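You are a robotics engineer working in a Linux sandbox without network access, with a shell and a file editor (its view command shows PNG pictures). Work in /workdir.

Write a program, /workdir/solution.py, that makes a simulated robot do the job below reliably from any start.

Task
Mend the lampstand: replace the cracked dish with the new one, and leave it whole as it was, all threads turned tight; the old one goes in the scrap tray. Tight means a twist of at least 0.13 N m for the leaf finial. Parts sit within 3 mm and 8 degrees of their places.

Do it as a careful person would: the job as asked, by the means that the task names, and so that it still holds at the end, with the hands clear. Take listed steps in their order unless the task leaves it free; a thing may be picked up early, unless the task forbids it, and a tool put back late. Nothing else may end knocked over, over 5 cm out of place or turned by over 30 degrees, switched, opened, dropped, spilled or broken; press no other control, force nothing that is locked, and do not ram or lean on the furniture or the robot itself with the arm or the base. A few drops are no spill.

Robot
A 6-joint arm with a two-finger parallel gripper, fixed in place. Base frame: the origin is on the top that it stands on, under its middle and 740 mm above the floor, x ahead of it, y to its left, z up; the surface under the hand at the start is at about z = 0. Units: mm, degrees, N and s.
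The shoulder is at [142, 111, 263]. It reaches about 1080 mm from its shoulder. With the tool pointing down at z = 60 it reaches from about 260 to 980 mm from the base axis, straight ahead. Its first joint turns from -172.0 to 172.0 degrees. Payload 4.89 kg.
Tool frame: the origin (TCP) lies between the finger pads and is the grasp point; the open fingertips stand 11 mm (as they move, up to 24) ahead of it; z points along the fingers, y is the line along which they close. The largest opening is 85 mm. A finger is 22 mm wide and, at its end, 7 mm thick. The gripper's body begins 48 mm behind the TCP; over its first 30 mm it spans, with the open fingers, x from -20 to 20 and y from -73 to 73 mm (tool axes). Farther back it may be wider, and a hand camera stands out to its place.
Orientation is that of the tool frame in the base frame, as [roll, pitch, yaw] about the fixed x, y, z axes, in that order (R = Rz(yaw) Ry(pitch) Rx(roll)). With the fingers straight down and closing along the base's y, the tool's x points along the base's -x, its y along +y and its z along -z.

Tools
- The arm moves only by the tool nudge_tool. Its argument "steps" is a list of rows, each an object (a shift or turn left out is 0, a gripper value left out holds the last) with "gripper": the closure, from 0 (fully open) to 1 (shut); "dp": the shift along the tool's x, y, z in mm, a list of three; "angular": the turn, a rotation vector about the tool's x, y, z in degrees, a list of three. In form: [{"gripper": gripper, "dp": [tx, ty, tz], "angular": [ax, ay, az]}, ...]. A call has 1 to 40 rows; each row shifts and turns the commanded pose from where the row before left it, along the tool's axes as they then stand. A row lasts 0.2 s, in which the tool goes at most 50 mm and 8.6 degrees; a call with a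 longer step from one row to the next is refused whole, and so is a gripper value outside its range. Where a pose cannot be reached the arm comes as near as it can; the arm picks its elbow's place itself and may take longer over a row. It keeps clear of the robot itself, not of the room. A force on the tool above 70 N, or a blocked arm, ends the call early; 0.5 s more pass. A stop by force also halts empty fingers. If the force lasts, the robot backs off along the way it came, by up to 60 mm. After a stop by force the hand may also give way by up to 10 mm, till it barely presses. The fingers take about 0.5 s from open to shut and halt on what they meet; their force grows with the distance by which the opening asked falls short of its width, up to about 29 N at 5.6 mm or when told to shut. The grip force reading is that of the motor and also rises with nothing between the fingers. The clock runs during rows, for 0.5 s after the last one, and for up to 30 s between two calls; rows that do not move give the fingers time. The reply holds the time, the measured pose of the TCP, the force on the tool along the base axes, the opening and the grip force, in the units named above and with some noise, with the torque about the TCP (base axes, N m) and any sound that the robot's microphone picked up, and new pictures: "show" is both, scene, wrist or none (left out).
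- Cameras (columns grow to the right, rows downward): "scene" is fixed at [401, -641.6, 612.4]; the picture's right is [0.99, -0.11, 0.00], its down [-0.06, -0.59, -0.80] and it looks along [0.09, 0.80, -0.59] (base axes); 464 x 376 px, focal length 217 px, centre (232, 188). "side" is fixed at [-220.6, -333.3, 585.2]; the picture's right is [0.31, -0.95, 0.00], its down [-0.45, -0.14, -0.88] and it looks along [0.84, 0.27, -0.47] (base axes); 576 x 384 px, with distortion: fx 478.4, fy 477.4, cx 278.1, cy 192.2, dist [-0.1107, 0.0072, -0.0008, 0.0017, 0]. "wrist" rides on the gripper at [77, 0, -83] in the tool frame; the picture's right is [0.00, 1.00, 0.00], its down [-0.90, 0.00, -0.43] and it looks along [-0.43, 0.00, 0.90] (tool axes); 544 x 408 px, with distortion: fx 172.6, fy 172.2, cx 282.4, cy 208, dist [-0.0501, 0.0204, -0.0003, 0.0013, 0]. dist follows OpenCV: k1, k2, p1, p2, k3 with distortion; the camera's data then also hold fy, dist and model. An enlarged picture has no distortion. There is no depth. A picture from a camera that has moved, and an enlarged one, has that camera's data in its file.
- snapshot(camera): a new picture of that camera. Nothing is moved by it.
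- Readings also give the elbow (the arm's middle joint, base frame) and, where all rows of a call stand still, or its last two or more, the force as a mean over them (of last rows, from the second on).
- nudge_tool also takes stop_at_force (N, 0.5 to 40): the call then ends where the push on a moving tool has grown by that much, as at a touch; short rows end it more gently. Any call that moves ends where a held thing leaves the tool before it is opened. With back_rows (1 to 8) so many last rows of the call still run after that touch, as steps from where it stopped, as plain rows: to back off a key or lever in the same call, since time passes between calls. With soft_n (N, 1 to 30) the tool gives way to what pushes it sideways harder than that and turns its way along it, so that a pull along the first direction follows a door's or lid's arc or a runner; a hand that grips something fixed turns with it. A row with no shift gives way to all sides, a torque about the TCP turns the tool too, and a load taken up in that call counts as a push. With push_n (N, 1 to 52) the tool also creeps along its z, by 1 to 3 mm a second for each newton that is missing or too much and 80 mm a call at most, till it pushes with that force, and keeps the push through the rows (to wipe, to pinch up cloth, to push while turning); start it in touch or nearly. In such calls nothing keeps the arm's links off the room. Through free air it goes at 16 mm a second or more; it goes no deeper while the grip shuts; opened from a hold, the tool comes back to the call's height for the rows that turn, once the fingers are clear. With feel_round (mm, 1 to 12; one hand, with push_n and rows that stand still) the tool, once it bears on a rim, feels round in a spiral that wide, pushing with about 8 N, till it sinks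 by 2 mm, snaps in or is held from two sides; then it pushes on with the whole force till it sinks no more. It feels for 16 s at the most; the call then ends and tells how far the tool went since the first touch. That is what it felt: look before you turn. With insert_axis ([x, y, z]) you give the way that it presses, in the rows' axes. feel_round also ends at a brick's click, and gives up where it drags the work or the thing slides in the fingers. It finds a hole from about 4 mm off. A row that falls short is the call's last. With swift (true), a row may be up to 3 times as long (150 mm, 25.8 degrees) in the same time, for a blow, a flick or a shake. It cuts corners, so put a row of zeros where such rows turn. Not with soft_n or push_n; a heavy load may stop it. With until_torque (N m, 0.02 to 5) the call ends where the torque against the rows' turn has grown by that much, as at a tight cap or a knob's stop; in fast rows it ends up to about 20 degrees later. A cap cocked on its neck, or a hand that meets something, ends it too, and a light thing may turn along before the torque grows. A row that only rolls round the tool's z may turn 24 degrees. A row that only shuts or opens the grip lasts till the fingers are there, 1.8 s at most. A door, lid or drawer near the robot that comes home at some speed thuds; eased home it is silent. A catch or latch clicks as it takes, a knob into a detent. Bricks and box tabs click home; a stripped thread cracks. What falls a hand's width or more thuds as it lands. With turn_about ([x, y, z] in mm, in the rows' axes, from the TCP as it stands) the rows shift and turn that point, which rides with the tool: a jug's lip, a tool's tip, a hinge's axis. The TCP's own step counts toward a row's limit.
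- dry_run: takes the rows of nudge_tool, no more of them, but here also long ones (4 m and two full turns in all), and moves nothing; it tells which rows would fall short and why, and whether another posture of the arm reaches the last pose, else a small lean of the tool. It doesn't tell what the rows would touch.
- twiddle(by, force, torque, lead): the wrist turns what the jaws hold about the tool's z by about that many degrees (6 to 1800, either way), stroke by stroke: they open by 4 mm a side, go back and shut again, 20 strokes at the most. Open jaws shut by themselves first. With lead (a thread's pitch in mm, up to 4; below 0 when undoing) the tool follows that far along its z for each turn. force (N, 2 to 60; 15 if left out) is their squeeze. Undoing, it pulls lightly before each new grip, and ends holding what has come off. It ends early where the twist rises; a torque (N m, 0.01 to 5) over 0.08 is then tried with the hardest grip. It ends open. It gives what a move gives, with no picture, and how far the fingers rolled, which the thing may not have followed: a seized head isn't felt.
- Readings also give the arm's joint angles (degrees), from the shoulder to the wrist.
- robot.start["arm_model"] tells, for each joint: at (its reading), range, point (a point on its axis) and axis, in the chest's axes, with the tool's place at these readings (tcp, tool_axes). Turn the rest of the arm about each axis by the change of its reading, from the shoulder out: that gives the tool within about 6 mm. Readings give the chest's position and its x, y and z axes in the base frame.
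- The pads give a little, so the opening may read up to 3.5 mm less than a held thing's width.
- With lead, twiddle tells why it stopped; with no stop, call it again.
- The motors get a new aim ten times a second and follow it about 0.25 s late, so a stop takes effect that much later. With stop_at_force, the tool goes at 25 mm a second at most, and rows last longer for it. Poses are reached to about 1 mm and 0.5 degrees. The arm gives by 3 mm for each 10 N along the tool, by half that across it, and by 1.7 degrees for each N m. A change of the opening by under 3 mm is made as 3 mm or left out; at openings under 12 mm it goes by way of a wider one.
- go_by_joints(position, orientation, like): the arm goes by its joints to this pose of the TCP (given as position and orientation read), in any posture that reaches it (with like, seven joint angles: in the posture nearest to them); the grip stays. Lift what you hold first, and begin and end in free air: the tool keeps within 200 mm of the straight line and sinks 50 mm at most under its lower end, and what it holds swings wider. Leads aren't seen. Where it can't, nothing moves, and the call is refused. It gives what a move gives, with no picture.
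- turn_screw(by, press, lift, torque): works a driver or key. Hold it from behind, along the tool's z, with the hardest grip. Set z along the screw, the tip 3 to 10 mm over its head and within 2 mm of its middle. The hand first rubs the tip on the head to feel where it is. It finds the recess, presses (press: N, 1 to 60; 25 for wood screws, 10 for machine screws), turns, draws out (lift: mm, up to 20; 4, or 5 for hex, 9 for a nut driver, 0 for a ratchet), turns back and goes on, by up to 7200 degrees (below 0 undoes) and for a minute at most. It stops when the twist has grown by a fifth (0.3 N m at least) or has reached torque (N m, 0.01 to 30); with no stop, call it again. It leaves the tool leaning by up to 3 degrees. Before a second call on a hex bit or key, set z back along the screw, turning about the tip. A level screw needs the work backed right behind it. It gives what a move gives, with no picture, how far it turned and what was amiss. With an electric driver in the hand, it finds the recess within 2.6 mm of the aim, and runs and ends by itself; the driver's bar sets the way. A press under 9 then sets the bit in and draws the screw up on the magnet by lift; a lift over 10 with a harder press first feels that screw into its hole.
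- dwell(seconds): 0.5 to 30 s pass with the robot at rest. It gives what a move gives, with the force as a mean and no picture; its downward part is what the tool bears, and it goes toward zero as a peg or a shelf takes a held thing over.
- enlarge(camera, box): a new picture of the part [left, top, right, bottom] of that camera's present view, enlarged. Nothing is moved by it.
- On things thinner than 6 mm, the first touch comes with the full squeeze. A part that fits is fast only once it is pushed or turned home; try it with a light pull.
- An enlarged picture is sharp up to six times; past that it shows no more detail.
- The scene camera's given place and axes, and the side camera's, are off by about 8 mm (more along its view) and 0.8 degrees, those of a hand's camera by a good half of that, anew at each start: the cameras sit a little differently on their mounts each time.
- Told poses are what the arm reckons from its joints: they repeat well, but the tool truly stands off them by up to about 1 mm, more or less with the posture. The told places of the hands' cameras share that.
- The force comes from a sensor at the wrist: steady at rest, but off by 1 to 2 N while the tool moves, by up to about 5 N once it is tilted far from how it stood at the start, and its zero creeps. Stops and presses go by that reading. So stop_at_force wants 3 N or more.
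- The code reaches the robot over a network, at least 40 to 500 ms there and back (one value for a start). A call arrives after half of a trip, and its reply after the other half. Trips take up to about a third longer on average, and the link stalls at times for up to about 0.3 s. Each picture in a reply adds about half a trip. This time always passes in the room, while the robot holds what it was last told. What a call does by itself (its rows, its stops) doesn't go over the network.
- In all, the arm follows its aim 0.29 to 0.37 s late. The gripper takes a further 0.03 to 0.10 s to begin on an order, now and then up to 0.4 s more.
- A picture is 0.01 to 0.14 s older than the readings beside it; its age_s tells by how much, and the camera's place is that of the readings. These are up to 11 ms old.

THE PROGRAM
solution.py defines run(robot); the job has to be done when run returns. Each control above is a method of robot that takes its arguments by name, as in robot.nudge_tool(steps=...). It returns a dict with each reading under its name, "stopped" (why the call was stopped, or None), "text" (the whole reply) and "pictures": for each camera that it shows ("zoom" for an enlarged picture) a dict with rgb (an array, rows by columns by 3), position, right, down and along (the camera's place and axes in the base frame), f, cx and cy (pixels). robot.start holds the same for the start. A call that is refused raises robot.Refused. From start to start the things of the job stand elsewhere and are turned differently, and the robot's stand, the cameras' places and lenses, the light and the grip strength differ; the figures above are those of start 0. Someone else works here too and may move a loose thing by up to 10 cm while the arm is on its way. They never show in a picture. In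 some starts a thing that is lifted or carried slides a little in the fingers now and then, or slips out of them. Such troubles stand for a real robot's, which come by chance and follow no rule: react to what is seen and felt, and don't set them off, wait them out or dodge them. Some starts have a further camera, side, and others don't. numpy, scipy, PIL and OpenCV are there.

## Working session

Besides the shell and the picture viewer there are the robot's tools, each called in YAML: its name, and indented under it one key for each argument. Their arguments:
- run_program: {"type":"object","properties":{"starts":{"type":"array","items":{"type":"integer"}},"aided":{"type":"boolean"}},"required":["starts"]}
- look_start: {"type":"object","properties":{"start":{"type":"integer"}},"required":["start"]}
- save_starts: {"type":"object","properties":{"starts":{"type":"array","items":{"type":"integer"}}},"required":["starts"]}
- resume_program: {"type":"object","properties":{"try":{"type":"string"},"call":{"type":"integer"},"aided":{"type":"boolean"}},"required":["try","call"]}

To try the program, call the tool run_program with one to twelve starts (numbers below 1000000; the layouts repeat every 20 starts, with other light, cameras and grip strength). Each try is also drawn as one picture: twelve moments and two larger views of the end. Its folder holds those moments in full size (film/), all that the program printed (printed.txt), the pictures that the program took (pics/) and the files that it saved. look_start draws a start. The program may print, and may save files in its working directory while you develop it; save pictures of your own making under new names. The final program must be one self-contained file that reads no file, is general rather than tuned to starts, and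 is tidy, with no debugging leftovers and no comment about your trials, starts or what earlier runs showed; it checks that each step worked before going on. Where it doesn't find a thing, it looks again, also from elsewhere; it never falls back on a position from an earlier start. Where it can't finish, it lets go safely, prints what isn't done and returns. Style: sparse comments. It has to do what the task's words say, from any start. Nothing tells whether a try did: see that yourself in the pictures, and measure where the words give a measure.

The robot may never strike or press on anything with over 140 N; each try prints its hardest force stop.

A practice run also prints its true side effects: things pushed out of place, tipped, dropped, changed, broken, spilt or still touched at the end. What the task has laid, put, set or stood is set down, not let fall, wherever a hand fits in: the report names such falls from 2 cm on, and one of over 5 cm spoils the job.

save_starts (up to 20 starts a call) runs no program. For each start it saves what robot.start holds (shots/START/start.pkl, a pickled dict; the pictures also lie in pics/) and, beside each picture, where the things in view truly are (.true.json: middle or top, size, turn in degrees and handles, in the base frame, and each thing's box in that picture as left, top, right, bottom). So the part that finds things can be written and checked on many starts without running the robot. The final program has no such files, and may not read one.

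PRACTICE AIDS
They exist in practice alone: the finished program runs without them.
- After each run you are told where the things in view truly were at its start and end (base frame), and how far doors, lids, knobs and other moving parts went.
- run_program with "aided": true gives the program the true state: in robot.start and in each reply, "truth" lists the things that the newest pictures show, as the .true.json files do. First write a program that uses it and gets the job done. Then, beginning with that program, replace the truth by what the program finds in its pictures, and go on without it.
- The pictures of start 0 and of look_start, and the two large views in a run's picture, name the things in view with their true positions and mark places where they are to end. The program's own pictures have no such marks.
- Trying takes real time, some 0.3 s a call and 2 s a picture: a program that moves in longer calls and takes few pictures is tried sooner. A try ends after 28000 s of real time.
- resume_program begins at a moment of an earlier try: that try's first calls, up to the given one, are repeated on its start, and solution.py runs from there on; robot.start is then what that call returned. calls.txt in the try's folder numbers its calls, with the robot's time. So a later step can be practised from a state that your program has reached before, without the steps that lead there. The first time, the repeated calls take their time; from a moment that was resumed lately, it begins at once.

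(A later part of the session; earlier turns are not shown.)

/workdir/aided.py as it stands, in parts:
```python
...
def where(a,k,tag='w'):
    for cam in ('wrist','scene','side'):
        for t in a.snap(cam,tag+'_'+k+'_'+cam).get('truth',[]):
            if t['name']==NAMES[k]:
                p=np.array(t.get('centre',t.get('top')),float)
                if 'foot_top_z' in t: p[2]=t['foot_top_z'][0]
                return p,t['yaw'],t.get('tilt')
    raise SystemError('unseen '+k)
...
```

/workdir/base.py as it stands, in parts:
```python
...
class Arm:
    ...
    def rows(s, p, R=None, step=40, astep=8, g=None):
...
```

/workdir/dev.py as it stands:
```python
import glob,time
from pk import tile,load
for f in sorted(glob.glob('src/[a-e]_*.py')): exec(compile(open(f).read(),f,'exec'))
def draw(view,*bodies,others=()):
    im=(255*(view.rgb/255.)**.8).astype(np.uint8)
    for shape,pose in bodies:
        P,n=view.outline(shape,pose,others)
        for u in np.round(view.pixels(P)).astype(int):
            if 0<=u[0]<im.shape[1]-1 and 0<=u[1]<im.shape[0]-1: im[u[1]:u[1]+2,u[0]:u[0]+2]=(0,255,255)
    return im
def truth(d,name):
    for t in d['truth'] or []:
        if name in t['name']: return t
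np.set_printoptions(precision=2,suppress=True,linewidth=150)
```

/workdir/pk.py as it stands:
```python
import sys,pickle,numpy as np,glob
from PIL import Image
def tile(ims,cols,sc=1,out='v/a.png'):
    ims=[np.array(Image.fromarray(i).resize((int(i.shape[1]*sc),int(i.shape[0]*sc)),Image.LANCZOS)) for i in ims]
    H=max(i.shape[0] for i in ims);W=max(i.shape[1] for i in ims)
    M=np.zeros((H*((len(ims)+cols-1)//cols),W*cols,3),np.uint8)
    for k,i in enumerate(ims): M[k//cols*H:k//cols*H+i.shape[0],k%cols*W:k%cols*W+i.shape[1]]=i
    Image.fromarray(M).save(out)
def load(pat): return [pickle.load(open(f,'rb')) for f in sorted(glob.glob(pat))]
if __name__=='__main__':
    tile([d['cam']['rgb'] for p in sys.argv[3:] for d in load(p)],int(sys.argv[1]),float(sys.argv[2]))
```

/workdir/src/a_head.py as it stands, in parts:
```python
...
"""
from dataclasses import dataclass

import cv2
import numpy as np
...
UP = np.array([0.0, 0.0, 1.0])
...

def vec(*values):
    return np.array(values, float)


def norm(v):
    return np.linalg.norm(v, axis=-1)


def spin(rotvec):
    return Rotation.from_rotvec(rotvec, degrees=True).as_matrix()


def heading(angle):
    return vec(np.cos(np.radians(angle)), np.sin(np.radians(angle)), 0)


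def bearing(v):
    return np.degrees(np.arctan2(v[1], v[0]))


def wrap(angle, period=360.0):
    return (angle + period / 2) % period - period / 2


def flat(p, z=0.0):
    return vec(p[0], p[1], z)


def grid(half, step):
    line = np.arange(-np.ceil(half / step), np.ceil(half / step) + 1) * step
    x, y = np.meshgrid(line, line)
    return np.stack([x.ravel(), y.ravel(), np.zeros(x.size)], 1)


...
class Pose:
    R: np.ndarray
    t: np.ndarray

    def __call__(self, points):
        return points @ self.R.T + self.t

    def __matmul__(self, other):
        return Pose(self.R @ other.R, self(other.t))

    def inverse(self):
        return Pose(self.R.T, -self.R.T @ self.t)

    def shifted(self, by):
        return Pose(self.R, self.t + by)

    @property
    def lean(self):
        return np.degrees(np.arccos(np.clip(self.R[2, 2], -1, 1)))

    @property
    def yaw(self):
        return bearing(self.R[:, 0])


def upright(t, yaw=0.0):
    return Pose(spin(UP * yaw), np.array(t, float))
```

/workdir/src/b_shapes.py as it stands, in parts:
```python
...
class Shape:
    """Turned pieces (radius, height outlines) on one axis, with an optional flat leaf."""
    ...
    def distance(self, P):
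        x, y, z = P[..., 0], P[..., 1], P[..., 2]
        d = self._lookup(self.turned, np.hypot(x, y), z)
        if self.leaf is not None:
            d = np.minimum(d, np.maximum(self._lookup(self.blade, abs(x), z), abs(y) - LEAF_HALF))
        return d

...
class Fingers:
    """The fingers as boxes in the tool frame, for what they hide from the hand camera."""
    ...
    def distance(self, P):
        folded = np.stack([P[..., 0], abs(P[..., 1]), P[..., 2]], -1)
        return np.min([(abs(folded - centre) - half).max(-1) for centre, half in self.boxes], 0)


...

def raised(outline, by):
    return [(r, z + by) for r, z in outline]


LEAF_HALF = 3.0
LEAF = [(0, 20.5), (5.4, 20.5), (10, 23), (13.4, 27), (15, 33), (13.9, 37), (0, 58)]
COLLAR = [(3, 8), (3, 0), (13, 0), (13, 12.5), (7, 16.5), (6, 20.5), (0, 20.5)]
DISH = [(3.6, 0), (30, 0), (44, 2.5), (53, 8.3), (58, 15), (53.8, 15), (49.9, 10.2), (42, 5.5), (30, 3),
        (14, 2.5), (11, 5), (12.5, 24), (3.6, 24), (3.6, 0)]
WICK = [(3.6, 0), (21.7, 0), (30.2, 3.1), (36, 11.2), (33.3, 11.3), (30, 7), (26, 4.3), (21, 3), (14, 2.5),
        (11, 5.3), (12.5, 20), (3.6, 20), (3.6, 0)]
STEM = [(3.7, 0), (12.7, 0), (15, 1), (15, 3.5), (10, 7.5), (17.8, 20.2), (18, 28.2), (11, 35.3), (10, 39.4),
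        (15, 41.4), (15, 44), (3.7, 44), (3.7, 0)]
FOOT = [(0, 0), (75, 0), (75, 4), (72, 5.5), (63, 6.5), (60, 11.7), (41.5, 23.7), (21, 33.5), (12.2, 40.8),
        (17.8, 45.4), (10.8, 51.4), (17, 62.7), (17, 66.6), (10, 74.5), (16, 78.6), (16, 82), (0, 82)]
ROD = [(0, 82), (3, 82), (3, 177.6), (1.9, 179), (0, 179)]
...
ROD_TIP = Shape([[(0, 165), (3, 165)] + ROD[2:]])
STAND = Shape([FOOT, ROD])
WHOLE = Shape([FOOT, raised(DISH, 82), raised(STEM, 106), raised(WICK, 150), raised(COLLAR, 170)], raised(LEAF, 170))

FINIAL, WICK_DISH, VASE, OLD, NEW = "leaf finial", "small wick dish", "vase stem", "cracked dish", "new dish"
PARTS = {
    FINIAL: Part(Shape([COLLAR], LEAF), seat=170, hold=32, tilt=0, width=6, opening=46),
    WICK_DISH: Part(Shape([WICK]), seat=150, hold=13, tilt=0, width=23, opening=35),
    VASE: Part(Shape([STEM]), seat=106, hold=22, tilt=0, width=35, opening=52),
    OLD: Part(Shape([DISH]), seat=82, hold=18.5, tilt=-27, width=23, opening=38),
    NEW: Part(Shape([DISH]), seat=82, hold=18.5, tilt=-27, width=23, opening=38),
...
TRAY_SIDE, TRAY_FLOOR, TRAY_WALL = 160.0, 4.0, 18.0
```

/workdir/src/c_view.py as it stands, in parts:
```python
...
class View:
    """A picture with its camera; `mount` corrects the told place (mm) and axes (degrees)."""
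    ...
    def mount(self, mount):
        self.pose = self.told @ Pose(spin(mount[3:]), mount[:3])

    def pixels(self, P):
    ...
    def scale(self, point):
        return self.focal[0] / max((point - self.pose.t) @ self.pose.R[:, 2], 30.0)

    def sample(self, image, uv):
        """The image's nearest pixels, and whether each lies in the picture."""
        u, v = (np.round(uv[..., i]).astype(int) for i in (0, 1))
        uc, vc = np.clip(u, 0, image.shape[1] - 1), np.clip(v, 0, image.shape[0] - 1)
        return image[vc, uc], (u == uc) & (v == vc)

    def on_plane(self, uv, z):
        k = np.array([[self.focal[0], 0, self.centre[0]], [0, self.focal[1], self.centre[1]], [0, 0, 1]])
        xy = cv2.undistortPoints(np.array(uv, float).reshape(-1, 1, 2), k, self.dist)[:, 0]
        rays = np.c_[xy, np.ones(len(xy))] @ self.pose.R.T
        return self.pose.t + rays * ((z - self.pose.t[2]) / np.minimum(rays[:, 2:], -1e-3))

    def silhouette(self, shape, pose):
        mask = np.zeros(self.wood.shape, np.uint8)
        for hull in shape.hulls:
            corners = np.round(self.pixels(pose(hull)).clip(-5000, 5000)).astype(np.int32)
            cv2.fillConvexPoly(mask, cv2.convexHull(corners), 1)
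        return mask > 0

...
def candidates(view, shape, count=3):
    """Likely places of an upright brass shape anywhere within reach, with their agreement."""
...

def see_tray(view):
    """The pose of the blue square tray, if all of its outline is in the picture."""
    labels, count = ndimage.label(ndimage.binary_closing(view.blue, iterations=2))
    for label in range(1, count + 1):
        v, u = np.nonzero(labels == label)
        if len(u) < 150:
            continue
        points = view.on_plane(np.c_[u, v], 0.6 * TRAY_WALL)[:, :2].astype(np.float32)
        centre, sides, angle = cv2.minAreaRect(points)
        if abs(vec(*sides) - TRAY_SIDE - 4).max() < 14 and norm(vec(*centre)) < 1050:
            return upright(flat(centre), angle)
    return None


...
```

View /workdir/v/a.png

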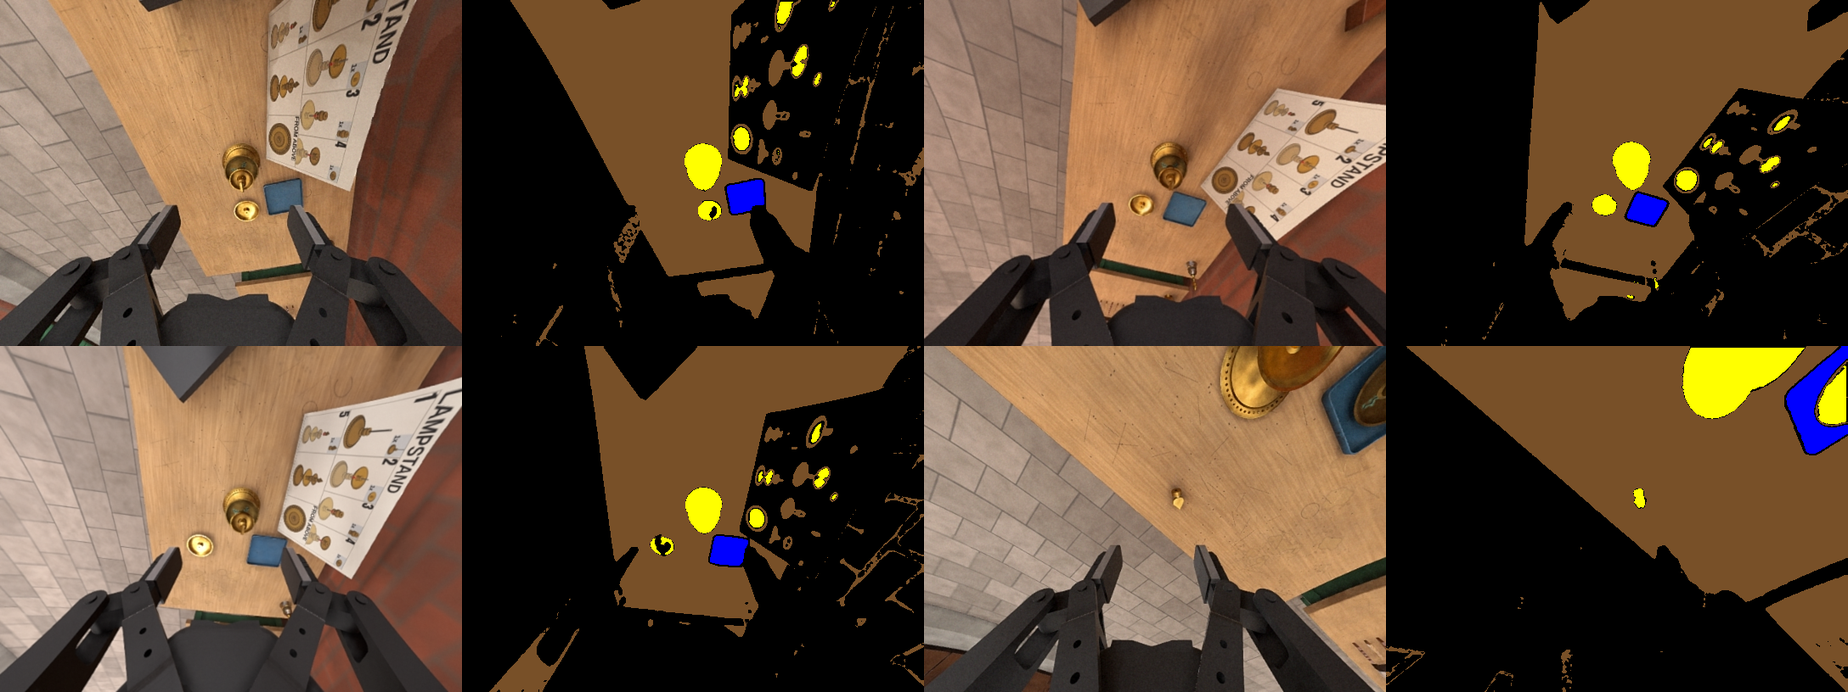

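```bash
cd /workdir && python - <<'E'
import re
s=open('src/a_head.py').read()
s=s.replace("from dataclasses import dataclass\n","from dataclasses import dataclass\nfrom functools import lru_cache\n")
s=s.replace('''def heading(angle):''','''def toward(a, b):
    """The least turn that takes one unit vector to another."""
    axis = np.cross(a, b)
    return axis * np.degrees(np.arctan2(norm(axis), a @ b)) / max(norm(axis), 1e-9)


def heading(angle):''')
s=s.replace('''def vec(*values):''','''class Mishap(Exception):
    """A step went wrong in a way that a new look and another try may mend."""


class GiveUp(Exception):
    """The job can't be finished."""


def vec(*values):''')
s=s.replace('''    @property
    def lean(self):''','''    def turned(self, angle, about):
        """Turned about the vertical through a point."""
        return upright(about, angle) @ self.shifted(-about)

    @property
    def lean(self):''')
open('src/a_head.py','w').write(s)
s=open('src/b_shapes.py').read()
s=s.replace('''STAND = Shape([FOOT, ROD])
WHOLE = Shape([FOOT, raised(DISH, 82), raised(STEM, 106), raised(WICK, 150), raised(COLLAR, 170)], raised(LEAF, 170))
''','')
s=s.replace('''def raised(outline, by):
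    return [(r, z + by) for r, z in outline]


''','')
s+='''

@lru_cache(None)
def lamp_shape(stack):
    """The lamp with these parts on its rod; the finial, which turns, is a body of its own."""
    pieces = [PARTS[name].shape.pieces[0] + (0, PARTS[name].seat) for name in stack if name != FINIAL]
    return Shape([FOOT] + pieces + ([] if FINIAL in stack else [ROD]))
'''
open('src/b_shapes.py','w').write(s)
s=open('src/c_view.py').read()
s=s.replace('''def see_tray(view):''','''def strays(view, bodies):
    """Brass patches on the table that none of the bodies explains: their places and areas."""
    known = np.zeros_like(view.brass)
    for shape, pose in bodies:
        known |= ndimage.binary_dilation(view.silhouette(shape, pose), iterations=int(4 * view.scale(pose.t)) + 2)
    labels, count = ndimage.label(ndimage.binary_opening(view.brass & ~known))
    found = []
    for label in range(1, count + 1):
        v, u = np.nonzero(labels == label)
        patch = cv2.fillConvexPoly(np.zeros(labels.shape, np.uint8), cv2.convexHull(np.c_[u, v].astype(np.int32)), 1)
        around = (cv2.dilate(patch, np.ones((17, 17))) > cv2.dilate(patch, np.ones((7, 7)))) & ~known
        place = view.on_plane(np.argwhere(patch).mean(0)[::-1], 12.0)[0]
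        if around.any() and (view.wood | view.blue)[around].mean() > 0.5 and norm(place) < 1050:
            found.append((flat(place), patch.sum() / view.scale(place) ** 2))
    return found


def see_tray(view):''')
open('src/c_view.py','w').write(s)
E
cat > src/d_arm.py <<'E'


# ---------------------------------------------------------------- the arm and its room

SHOULDER = vec(60, 0, 263)
ROLL_LIMIT = 168.0
HAND_BALLS = np.array([(0, 0, -68, 20), (0, 40, -63, 22), (0, -40, -63, 22), (0, 0, -112, 40), (0, 0, -150, 42),
                       (0, 0, -195, 45), (0, 0, -242, 55), (82, 0, -93, 28), (50, 0, -100, 18), (-55, 0, -105, 25)])


def hand(yaw, tilt=0.0):
    """Tool axes with the fingers down; a positive tilt lowers the camera."""
    return spin(UP * yaw) @ np.diag([-1.0, 1, -1]) @ spin(vec(0, -tilt, 0))


class Posture:
    """How the arm stands at a tool pose."""

    def __init__(self, pose):
        self.pose, x, z = pose, pose.R[:, 0], pose.R[:, 2]
        wrist = pose.t - 242 * z
        out = wrist - SHOULDER
        self.base = bearing(out) - np.degrees(np.arcsin(min(134 / norm(out[:2]), 1)))
        side = heading(self.base + 90)
        back = np.cross(side, z) / norm(np.cross(side, z))
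        self.roll = np.degrees(np.arctan2(np.cross(back, x) @ z, back @ x))
        self.wrist_joints = wrist + 100 * back - np.outer((0, 127), side)
        span = self.wrist_joints[1] - SHOULDER
        self.reachable = 230 < norm(span) < 800 and abs(self.roll) < ROLL_LIMIT and norm(out[:2]) > 260
        level = spin(toward(z, -UP)) @ pose.R
        self.swing = level.T @ toward(-UP, z)
        self.yaw = self.base - self.roll + wrap(bearing(level[:, 1]) - 90 - self.base + self.roll)

    def balls(self, gap):
        """Centres and radii of balls that fill the fingers, the hand and the wrist."""
        tip, half = 24 - 13 * (gap / 85) ** 2.5, gap / 2
        finger = [(x, half + y, z, r) for x0, y, z, r in
                  ((7.5, 3.5, tip - 3.5, 3.5), (5, 6, tip - 20, 6), (3, 12, -18, 12), (2, 17, -42, 18)) for x in (-x0, x0)]
        local = np.vstack([finger, np.array(finger) * (1, -1, 1, 1), HAND_BALLS])
        return np.vstack([self.pose(local[:, :3]), self.wrist_joints]), np.r_[local[:, 3], 50, 55]


def path(start, end, step):
    """Poses on a straight line, turning the way round that the last joint allows."""
    a, b = Posture(start), Posture(end)
    turn = abs(b.yaw - a.yaw) + norm(b.swing - a.swing)
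    count = int(np.ceil(max(norm(end.t - start.t) / step, turn / 8, 1)))
    return [Pose(hand(a.yaw + s * (b.yaw - a.yaw)) @ spin(a.swing + s * (b.swing - a.swing)),
                 start.t + s * (end.t - start.t)) for s in np.linspace(0, 1, count + 1)]


def rows_through(poses):
    steps = [a.inverse() @ b for a, b in zip(poses, poses[1:])]
    return [{"dp": s.t.tolist(), "angular": Rotation.from_matrix(s.R).as_rotvec(degrees=True).tolist()} for s in steps]


class Bench:
    """What is known of the table and the things on it. What isn't seen as table counts as tall."""
    CELL, HALF, TALL = 5.0, 1100.0, 280.0

    def __init__(self):
        self.cells = grid(self.HALF, self.CELL)
        self.open = np.zeros(len(self.cells), bool)
        self._measure()
        self.lamp = self.tray = None
        self.stack = (OLD, VASE, WICK_DISH, FINIAL)
        self.finial = upright(UP * PARTS[FINIAL].seat)  # relative to the lamp
        self.loose = {}

    def _measure(self):
        side = int(np.sqrt(len(self.cells)))
        self.rooms = self.CELL * ndimage.distance_transform_edt(
            ndimage.binary_closing(self.open.reshape(side, side), iterations=3))

    def add(self, view):
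        wood, seen = view.sample(ndimage.binary_opening(view.wood | view.blue, iterations=2), view.pixels(self.cells))
        self.open |= wood & seen & (norm(self.cells - view.pose.t) < 2.4 * view.pose.t[2])
        self._measure()

    def account(self, pose, radius):
        self.open |= norm(self.cells - flat(pose.t)) < radius
        self._measure()

    def room(self, points):
        index = np.round((points[..., :2] + self.HALF) / self.CELL).astype(int).clip(0, len(self.rooms) - 1)
        return self.rooms[index[..., 1], index[..., 0]]

    def pose_of(self, name):
        if name not in self.stack:
            return self.loose.get(name)
        return self.lamp @ (self.finial if name == FINIAL else upright(UP * PARTS[name].seat))

    def bodies(self, but=None):
        found = [(PARTS[name].shape, self.pose_of(name)) for name in PARTS
                 if name != but and (name in self.loose or name == FINIAL and name in self.stack)]
        return [(lamp_shape(tuple(name for name in self.stack if name != but)), self.lamp)] + found

    def clearance(self, centres, radii, but=None):
        """For each ball, the distance to the table and the known things."""
        distances = [shape.distance(pose.inverse()(centres)) for shape, pose in self.bodies(but)]
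        distances.append(centres[:, 2] - self.lamp.t[2])
        if self.tray is not None:
            inside = abs(self.tray.inverse()(centres)[:, :2]).max(1) - TRAY_SIDE / 2
            distances.append(np.maximum(abs(inside + 2) - 2, centres[:, 2] - TRAY_WALL))
            distances.append(np.maximum(inside, centres[:, 2] - TRAY_FLOOR))
        return np.min(distances, 0) - radii

    def crowding(self, pose, gap, but=None):
        """A cost for how near the arm comes to things; infinite if it can't take the pose."""
        posture = Posture(pose)
        centres, radii = posture.balls(gap)
        known = self.clearance(centres, radii, but)
        if not posture.reachable or known.min() < 1:
            return np.inf
        unknown = np.maximum(self.room(centres), centres[:, 2] - self.TALL) - radii
        return float(((25 - known).clip(0) ** 2).sum() + ((40 - unknown).clip(0) ** 2).sum())

    def headroom(self, centres, radii, margin=18.0):
        """How far the balls have to rise to pass over everything below them."""
        floor = np.where(self.room(centres) < radii + margin, self.TALL, TRAY_WALL)
        for shape, pose in self.bodies():
            skin, middle = pose(shape.skin), pose(shape.middle)
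            near = norm((centres - middle)[:, :2]) < norm((skin - middle)[:, :2]).max() + radii + margin
            floor = np.where(near, np.maximum(floor, skin[:, 2].max()), floor)
        return float((floor + margin + radii - centres[:, 2]).max())


class Arm:
    def __init__(self, robot, bench):
        self.robot, self.bench = robot, bench
        self.mount = np.zeros(6)
        self.load = None  # the held part's shape and its pose in the tool frame
        self._read(robot.start)
        self.lens = View(robot.start["pictures"]["wrist"])
        self.camera = self.lens.told = self.pose.inverse() @ self.lens.told

    def _read(self, reply):
        before = self.gap if self.load else 0
        self.pose = Pose(Rotation.from_euler("xyz", reply["orientation"], degrees=True).as_matrix(),
                         vec(*reply["position"]))
        self.force, self.twist = vec(*reply["ft_force"]), reply["torque"][2]
        self.gap, self.stopped = reply["finger_gap"], reply["stopped"] or ""
        if self.load and (self.gap < before / 2 or "left the tool" in self.stopped):
            self.load = None
            raise Mishap("a part slipped out of the fingers")

    def run(self, rows, **options):
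        """Send rows; False if they were stopped."""
        for first in range(0, len(rows), 40):
            self._read(self.robot.nudge_tool(steps=rows[first:first + 40], **options))
            if self.stopped:
                return False
        return True

    def rest(self, rows=3):
        self.run([{}] * rows)

    def jaws(self, gap):
        self.run([{"gripper": 1 - gap / 85}])

    def go(self, target, step=30.0, touch=None):
        """Move straight to the pose; False if a touch of `touch` N ended the move."""
        done = self.run(rows_through(path(self.pose, target, step)), **({"stop_at_force": touch} if touch else {}))
        if not done and touch:
            return False
        error = target.inverse() @ self.pose
        if not done or norm(error.t) > 10 or Rotation.from_matrix(error.R).magnitude() > np.radians(5):
            raise Mishap("the arm didn't get where it was sent")
        return True

    def shift(self, by, **options):
        return self.go(self.pose.shifted(by), **options)

    def settle(self, target):
        for _ in range(6):
            if norm((self.pose.t - target.t)[:2]) < 0.5 and abs(self.pose.t[2] - target.t[2]) < 1.2 \
                    and abs(self.pose.R - target.R).max() < 0.015:
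                return
            self.go(target)

    def travel(self, target):
        """Go up, over and down, no higher than is needed."""
        if not Posture(target).reachable:
            raise Mishap("a place is out of reach")
        height = low = max(self.pose.t[2], target.t[2])
        for pose in path(Pose(self.pose.R, flat(self.pose.t, low)), Pose(target.R, flat(target.t, low)), 15):
            centres, radii = Posture(pose).balls(self.gap)
            if self.load:
                skin = (pose @ self.load[1])(self.load[0].skin[::3])
                centres, radii = np.vstack([centres, skin]), np.r_[radii, np.zeros(len(skin))]
            height = max(height, low + self.bench.headroom(centres, radii))
        for pose in (self.pose, target):
            waypoint = Pose(pose.R, flat(pose.t, height))
            if norm(waypoint.t - self.pose.t) > 3 or abs(waypoint.R - self.pose.R).max() > 0.02:
                self.go(waypoint)
        if height > target.t[2] + 2:
            self.go(target)

    def fingers(self):
        return Fingers(self.gap), self.pose

    def snapshot(self):
        return View(self.robot.snapshot(camera="wrist")["pictures"]["wrist"], self.mount)

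    def zoom(self, point, half):
        """An enlarged picture of what lies within `half` mm of the point."""
        self.lens.mount(self.mount)
        local = self.pose.inverse()(point)
        size, span = vec(*self.lens.rgb.shape[1::-1]), max(half * self.lens.scale(local), 34)
        middle = self.lens.pixels(local).clip(20, size - 20)
        box = np.r_[np.maximum(middle - span, 0), np.minimum(middle + span, size)]
        return View(self.robot.enlarge(camera="wrist", box=[int(b) for b in box])["pictures"]["zoom"], self.mount)

    def station(self, point, distance, yaw, tilt):
        """The tool pose from which the hand camera looks at the point."""
        axes = hand(yaw, tilt)
        return Pose(axes, point - axes @ self.camera(UP * distance))
E
python - <<'E'
from dev import *
import pickle,json
W=lamp_shape((OLD, VASE, WICK_DISH, FINIAL))
for s in range(20):
    st=pickle.load(open(f'shots/{s}/start.pkl','rb')); th={t['name']:t for f in glob.glob(f'shots/{s}/pics/*.true.json') for t in json.load(open(f))['things']}
    L=flat(th['vase stem']['centre']); N=flat(th['new dish']['centre']); t0=time.time(); o=''
    class Rb: start=st
    a=Arm(Rb,Bench()); P=Posture(a.pose); o+=' j %.1f %.1f'%(P.base-st['joint angles'][0],P.roll-st['joint angles'][6])
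    for c,p in st['pictures'].items():
        v=View(p); o+=' | '+c[:2]+' '+' '.join('%.2f@%d'%(q,norm(x.t-L)) for q,x in candidates(v,W,2))
        if c=='wrist': o+=' S '+' '.join('%d:%d'%(norm(x-N),ar) for x,ar in strays(v,[(W,upright(L))]))
    print(s,o,'%.0fs'%(time.time()-t0))
E
```

```text
0  j 0.0 0.0 | sc 0.50@10 0.23@982 | wr 0.54@8 0.26@72 S 5:7618 | si 0.50@7 0.19@149 1s
1  j -0.0 -0.0 | sc 0.51@3 0.23@68 | wr 0.57@19 0.24@96 S 283:792 80:18230 | si 0.51@11 0.29@821 1s
2  j 0.1 0.1 | sc 0.53@21 0.26@101 | wr 0.38@13 0.20@77 S 8:7933 | si 0.53@16 0.22@195 1s
3  j -0.0 -0.0 | sc 0.47@3 0.24@94 | wr 0.59@7 0.23@67 S 15:12863 478:73 | si 0.55@11 0.25@160 1s
4  j 0.1 -0.0 | sc 0.55@16 0.23@117 | wr 0.17@200 0.16@65 S 3:8237 | si 0.58@14 0.25@131 1s
5  j 0.1 0.1 | sc 0.63@9 0.30@244 | wr 0.59@12 0.27@64 S 11:8998 | si 0.51@19 0.33@194 1s
6  j -0.0 -0.0 | sc 0.63@8 0.28@63 | wr 0.62@9 0.23@71 S 69:194 34:1781 27:2684 | si 0.58@15 0.27@880 1s
7  j 0.1 0.1 | sc 0.57@20 0.22@996 | wr 0.61@8 0.24@55 S 12:7745 106:61 | si 0.59@17 0.25@151 1s
8  j -0.0 -0.0 | sc 0.45@15 0.23@134 | wr 0.55@9 0.20@96 S 29:4140 30:1131 | si 0.51@18 0.30@782 1s
9  j 0.1 0.1 | sc 0.49@7 0.28@77 | wr 0.55@7 0.23@89 S 527:340 174:1070 11:7527 | si 0.50@8 0.33@215 1s
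10  j 0.0 0.0 | sc 0.56@11 0.22@96 | wr 0.73@4 0.35@131 S 4:9537 778:1816 | si 0.56@16 0.24@161 1s
11  j -0.0 -0.0 | sc 0.58@8 0.24@261 | wr 0.52@7 0.32@109 S 8:9914 | si 0.51@36 0.28@736 1s
12  j -0.0 -0.0 | sc 0.52@9 0.21@98 | wr 0.65@4 0.27@155 S 2:7626 | si 0.55@5 0.23@150 1s
13  j -0.0 -0.0 | sc 0.52@8 0.21@92 | wr 0.61@4 0.43@122 S 70:261 38:2327 62:200 | si 0.49@6 0.32@214 1s
14  j 0.0 0.0 | sc 0.50@11 0.24@107 | wr 0.16@216 S 1:7950 | si 0.47@21 0.24@234 1s
15  j -0.0 -0.0 | sc 0.63@8 0.31@257 | wr 0.52@3 0.25@76 S 10:7318 | si 0.61@16 0.26@166 1s
16  j 0.0 0.0 | sc 0.52@6 0.20@72 | wr 0.57@8 0.28@109 S 136:2789 11:4848 | si 0.51@4 0.33@196 2s
17  j -0.0 -0.0 | sc 0.54@13 0.19@78 | wr 0.56@6 0.26@84 S 296:712 7:8825 | si 0.49@9 0.40@212 1s
18  j 0.0 0.0 | sc 0.45@8 0.21@92 | wr 0.19@223 0.08@76 S 3:8310 | si 0.43@15 0.29@206 1s
19  j -0.0 0.1 | sc 0.48@15 0.26@122 | wr 0.66@5 0.21@181 S 40:2315 19:3561 | si 0.49@7 0.30@783 1s
```

```bash
cd /workdir && wc -l src/*.py && grep -n "^def \|^class " src/c_view.py src/d_arm.py src/b_shapes.py
```

```text
   98 src/a_head.py
  133 src/b_shapes.py
  262 src/c_view.py
  217 src/d_arm.py
  710 total
src/c_view.py:5:class View:
src/c_view.py:125:def moved(pose, about, x):
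src/c_view.py:130:def refine(views, shape, pose, spread, others=(), reaches=(2.5, 1.5, 0.9), mount=None):
src/c_view.py:163:def quality(views, shape, pose, others=()):
src/c_view.py:167:def slide(views, shape, pose, half, step, others=()):
src/c_view.py:175:def calibrate(views, shape, pose):
src/c_view.py:194:def candidates(view, shape, count=3):
src/c_view.py:217:def strays(view, bodies):
src/c_view.py:234:def see_tray(view):
src/c_view.py:248:def see_held(view, shape, expected, gap):
src/d_arm.py:11:def hand(yaw, tilt=0.0):
src/d_arm.py:16:class Posture:
src/d_arm.py:43:def path(start, end, step):
src/d_arm.py:52:def rows_through(poses):
src/d_arm.py:57:class Bench:
src/d_arm.py:128:class Arm:
src/b_shapes.py:5:class Shape:
src/b_shapes.py:81:class Fingers:
src/b_shapes.py:94:class Part:
src/b_shapes.py:130:def lamp_shape(stack):
```

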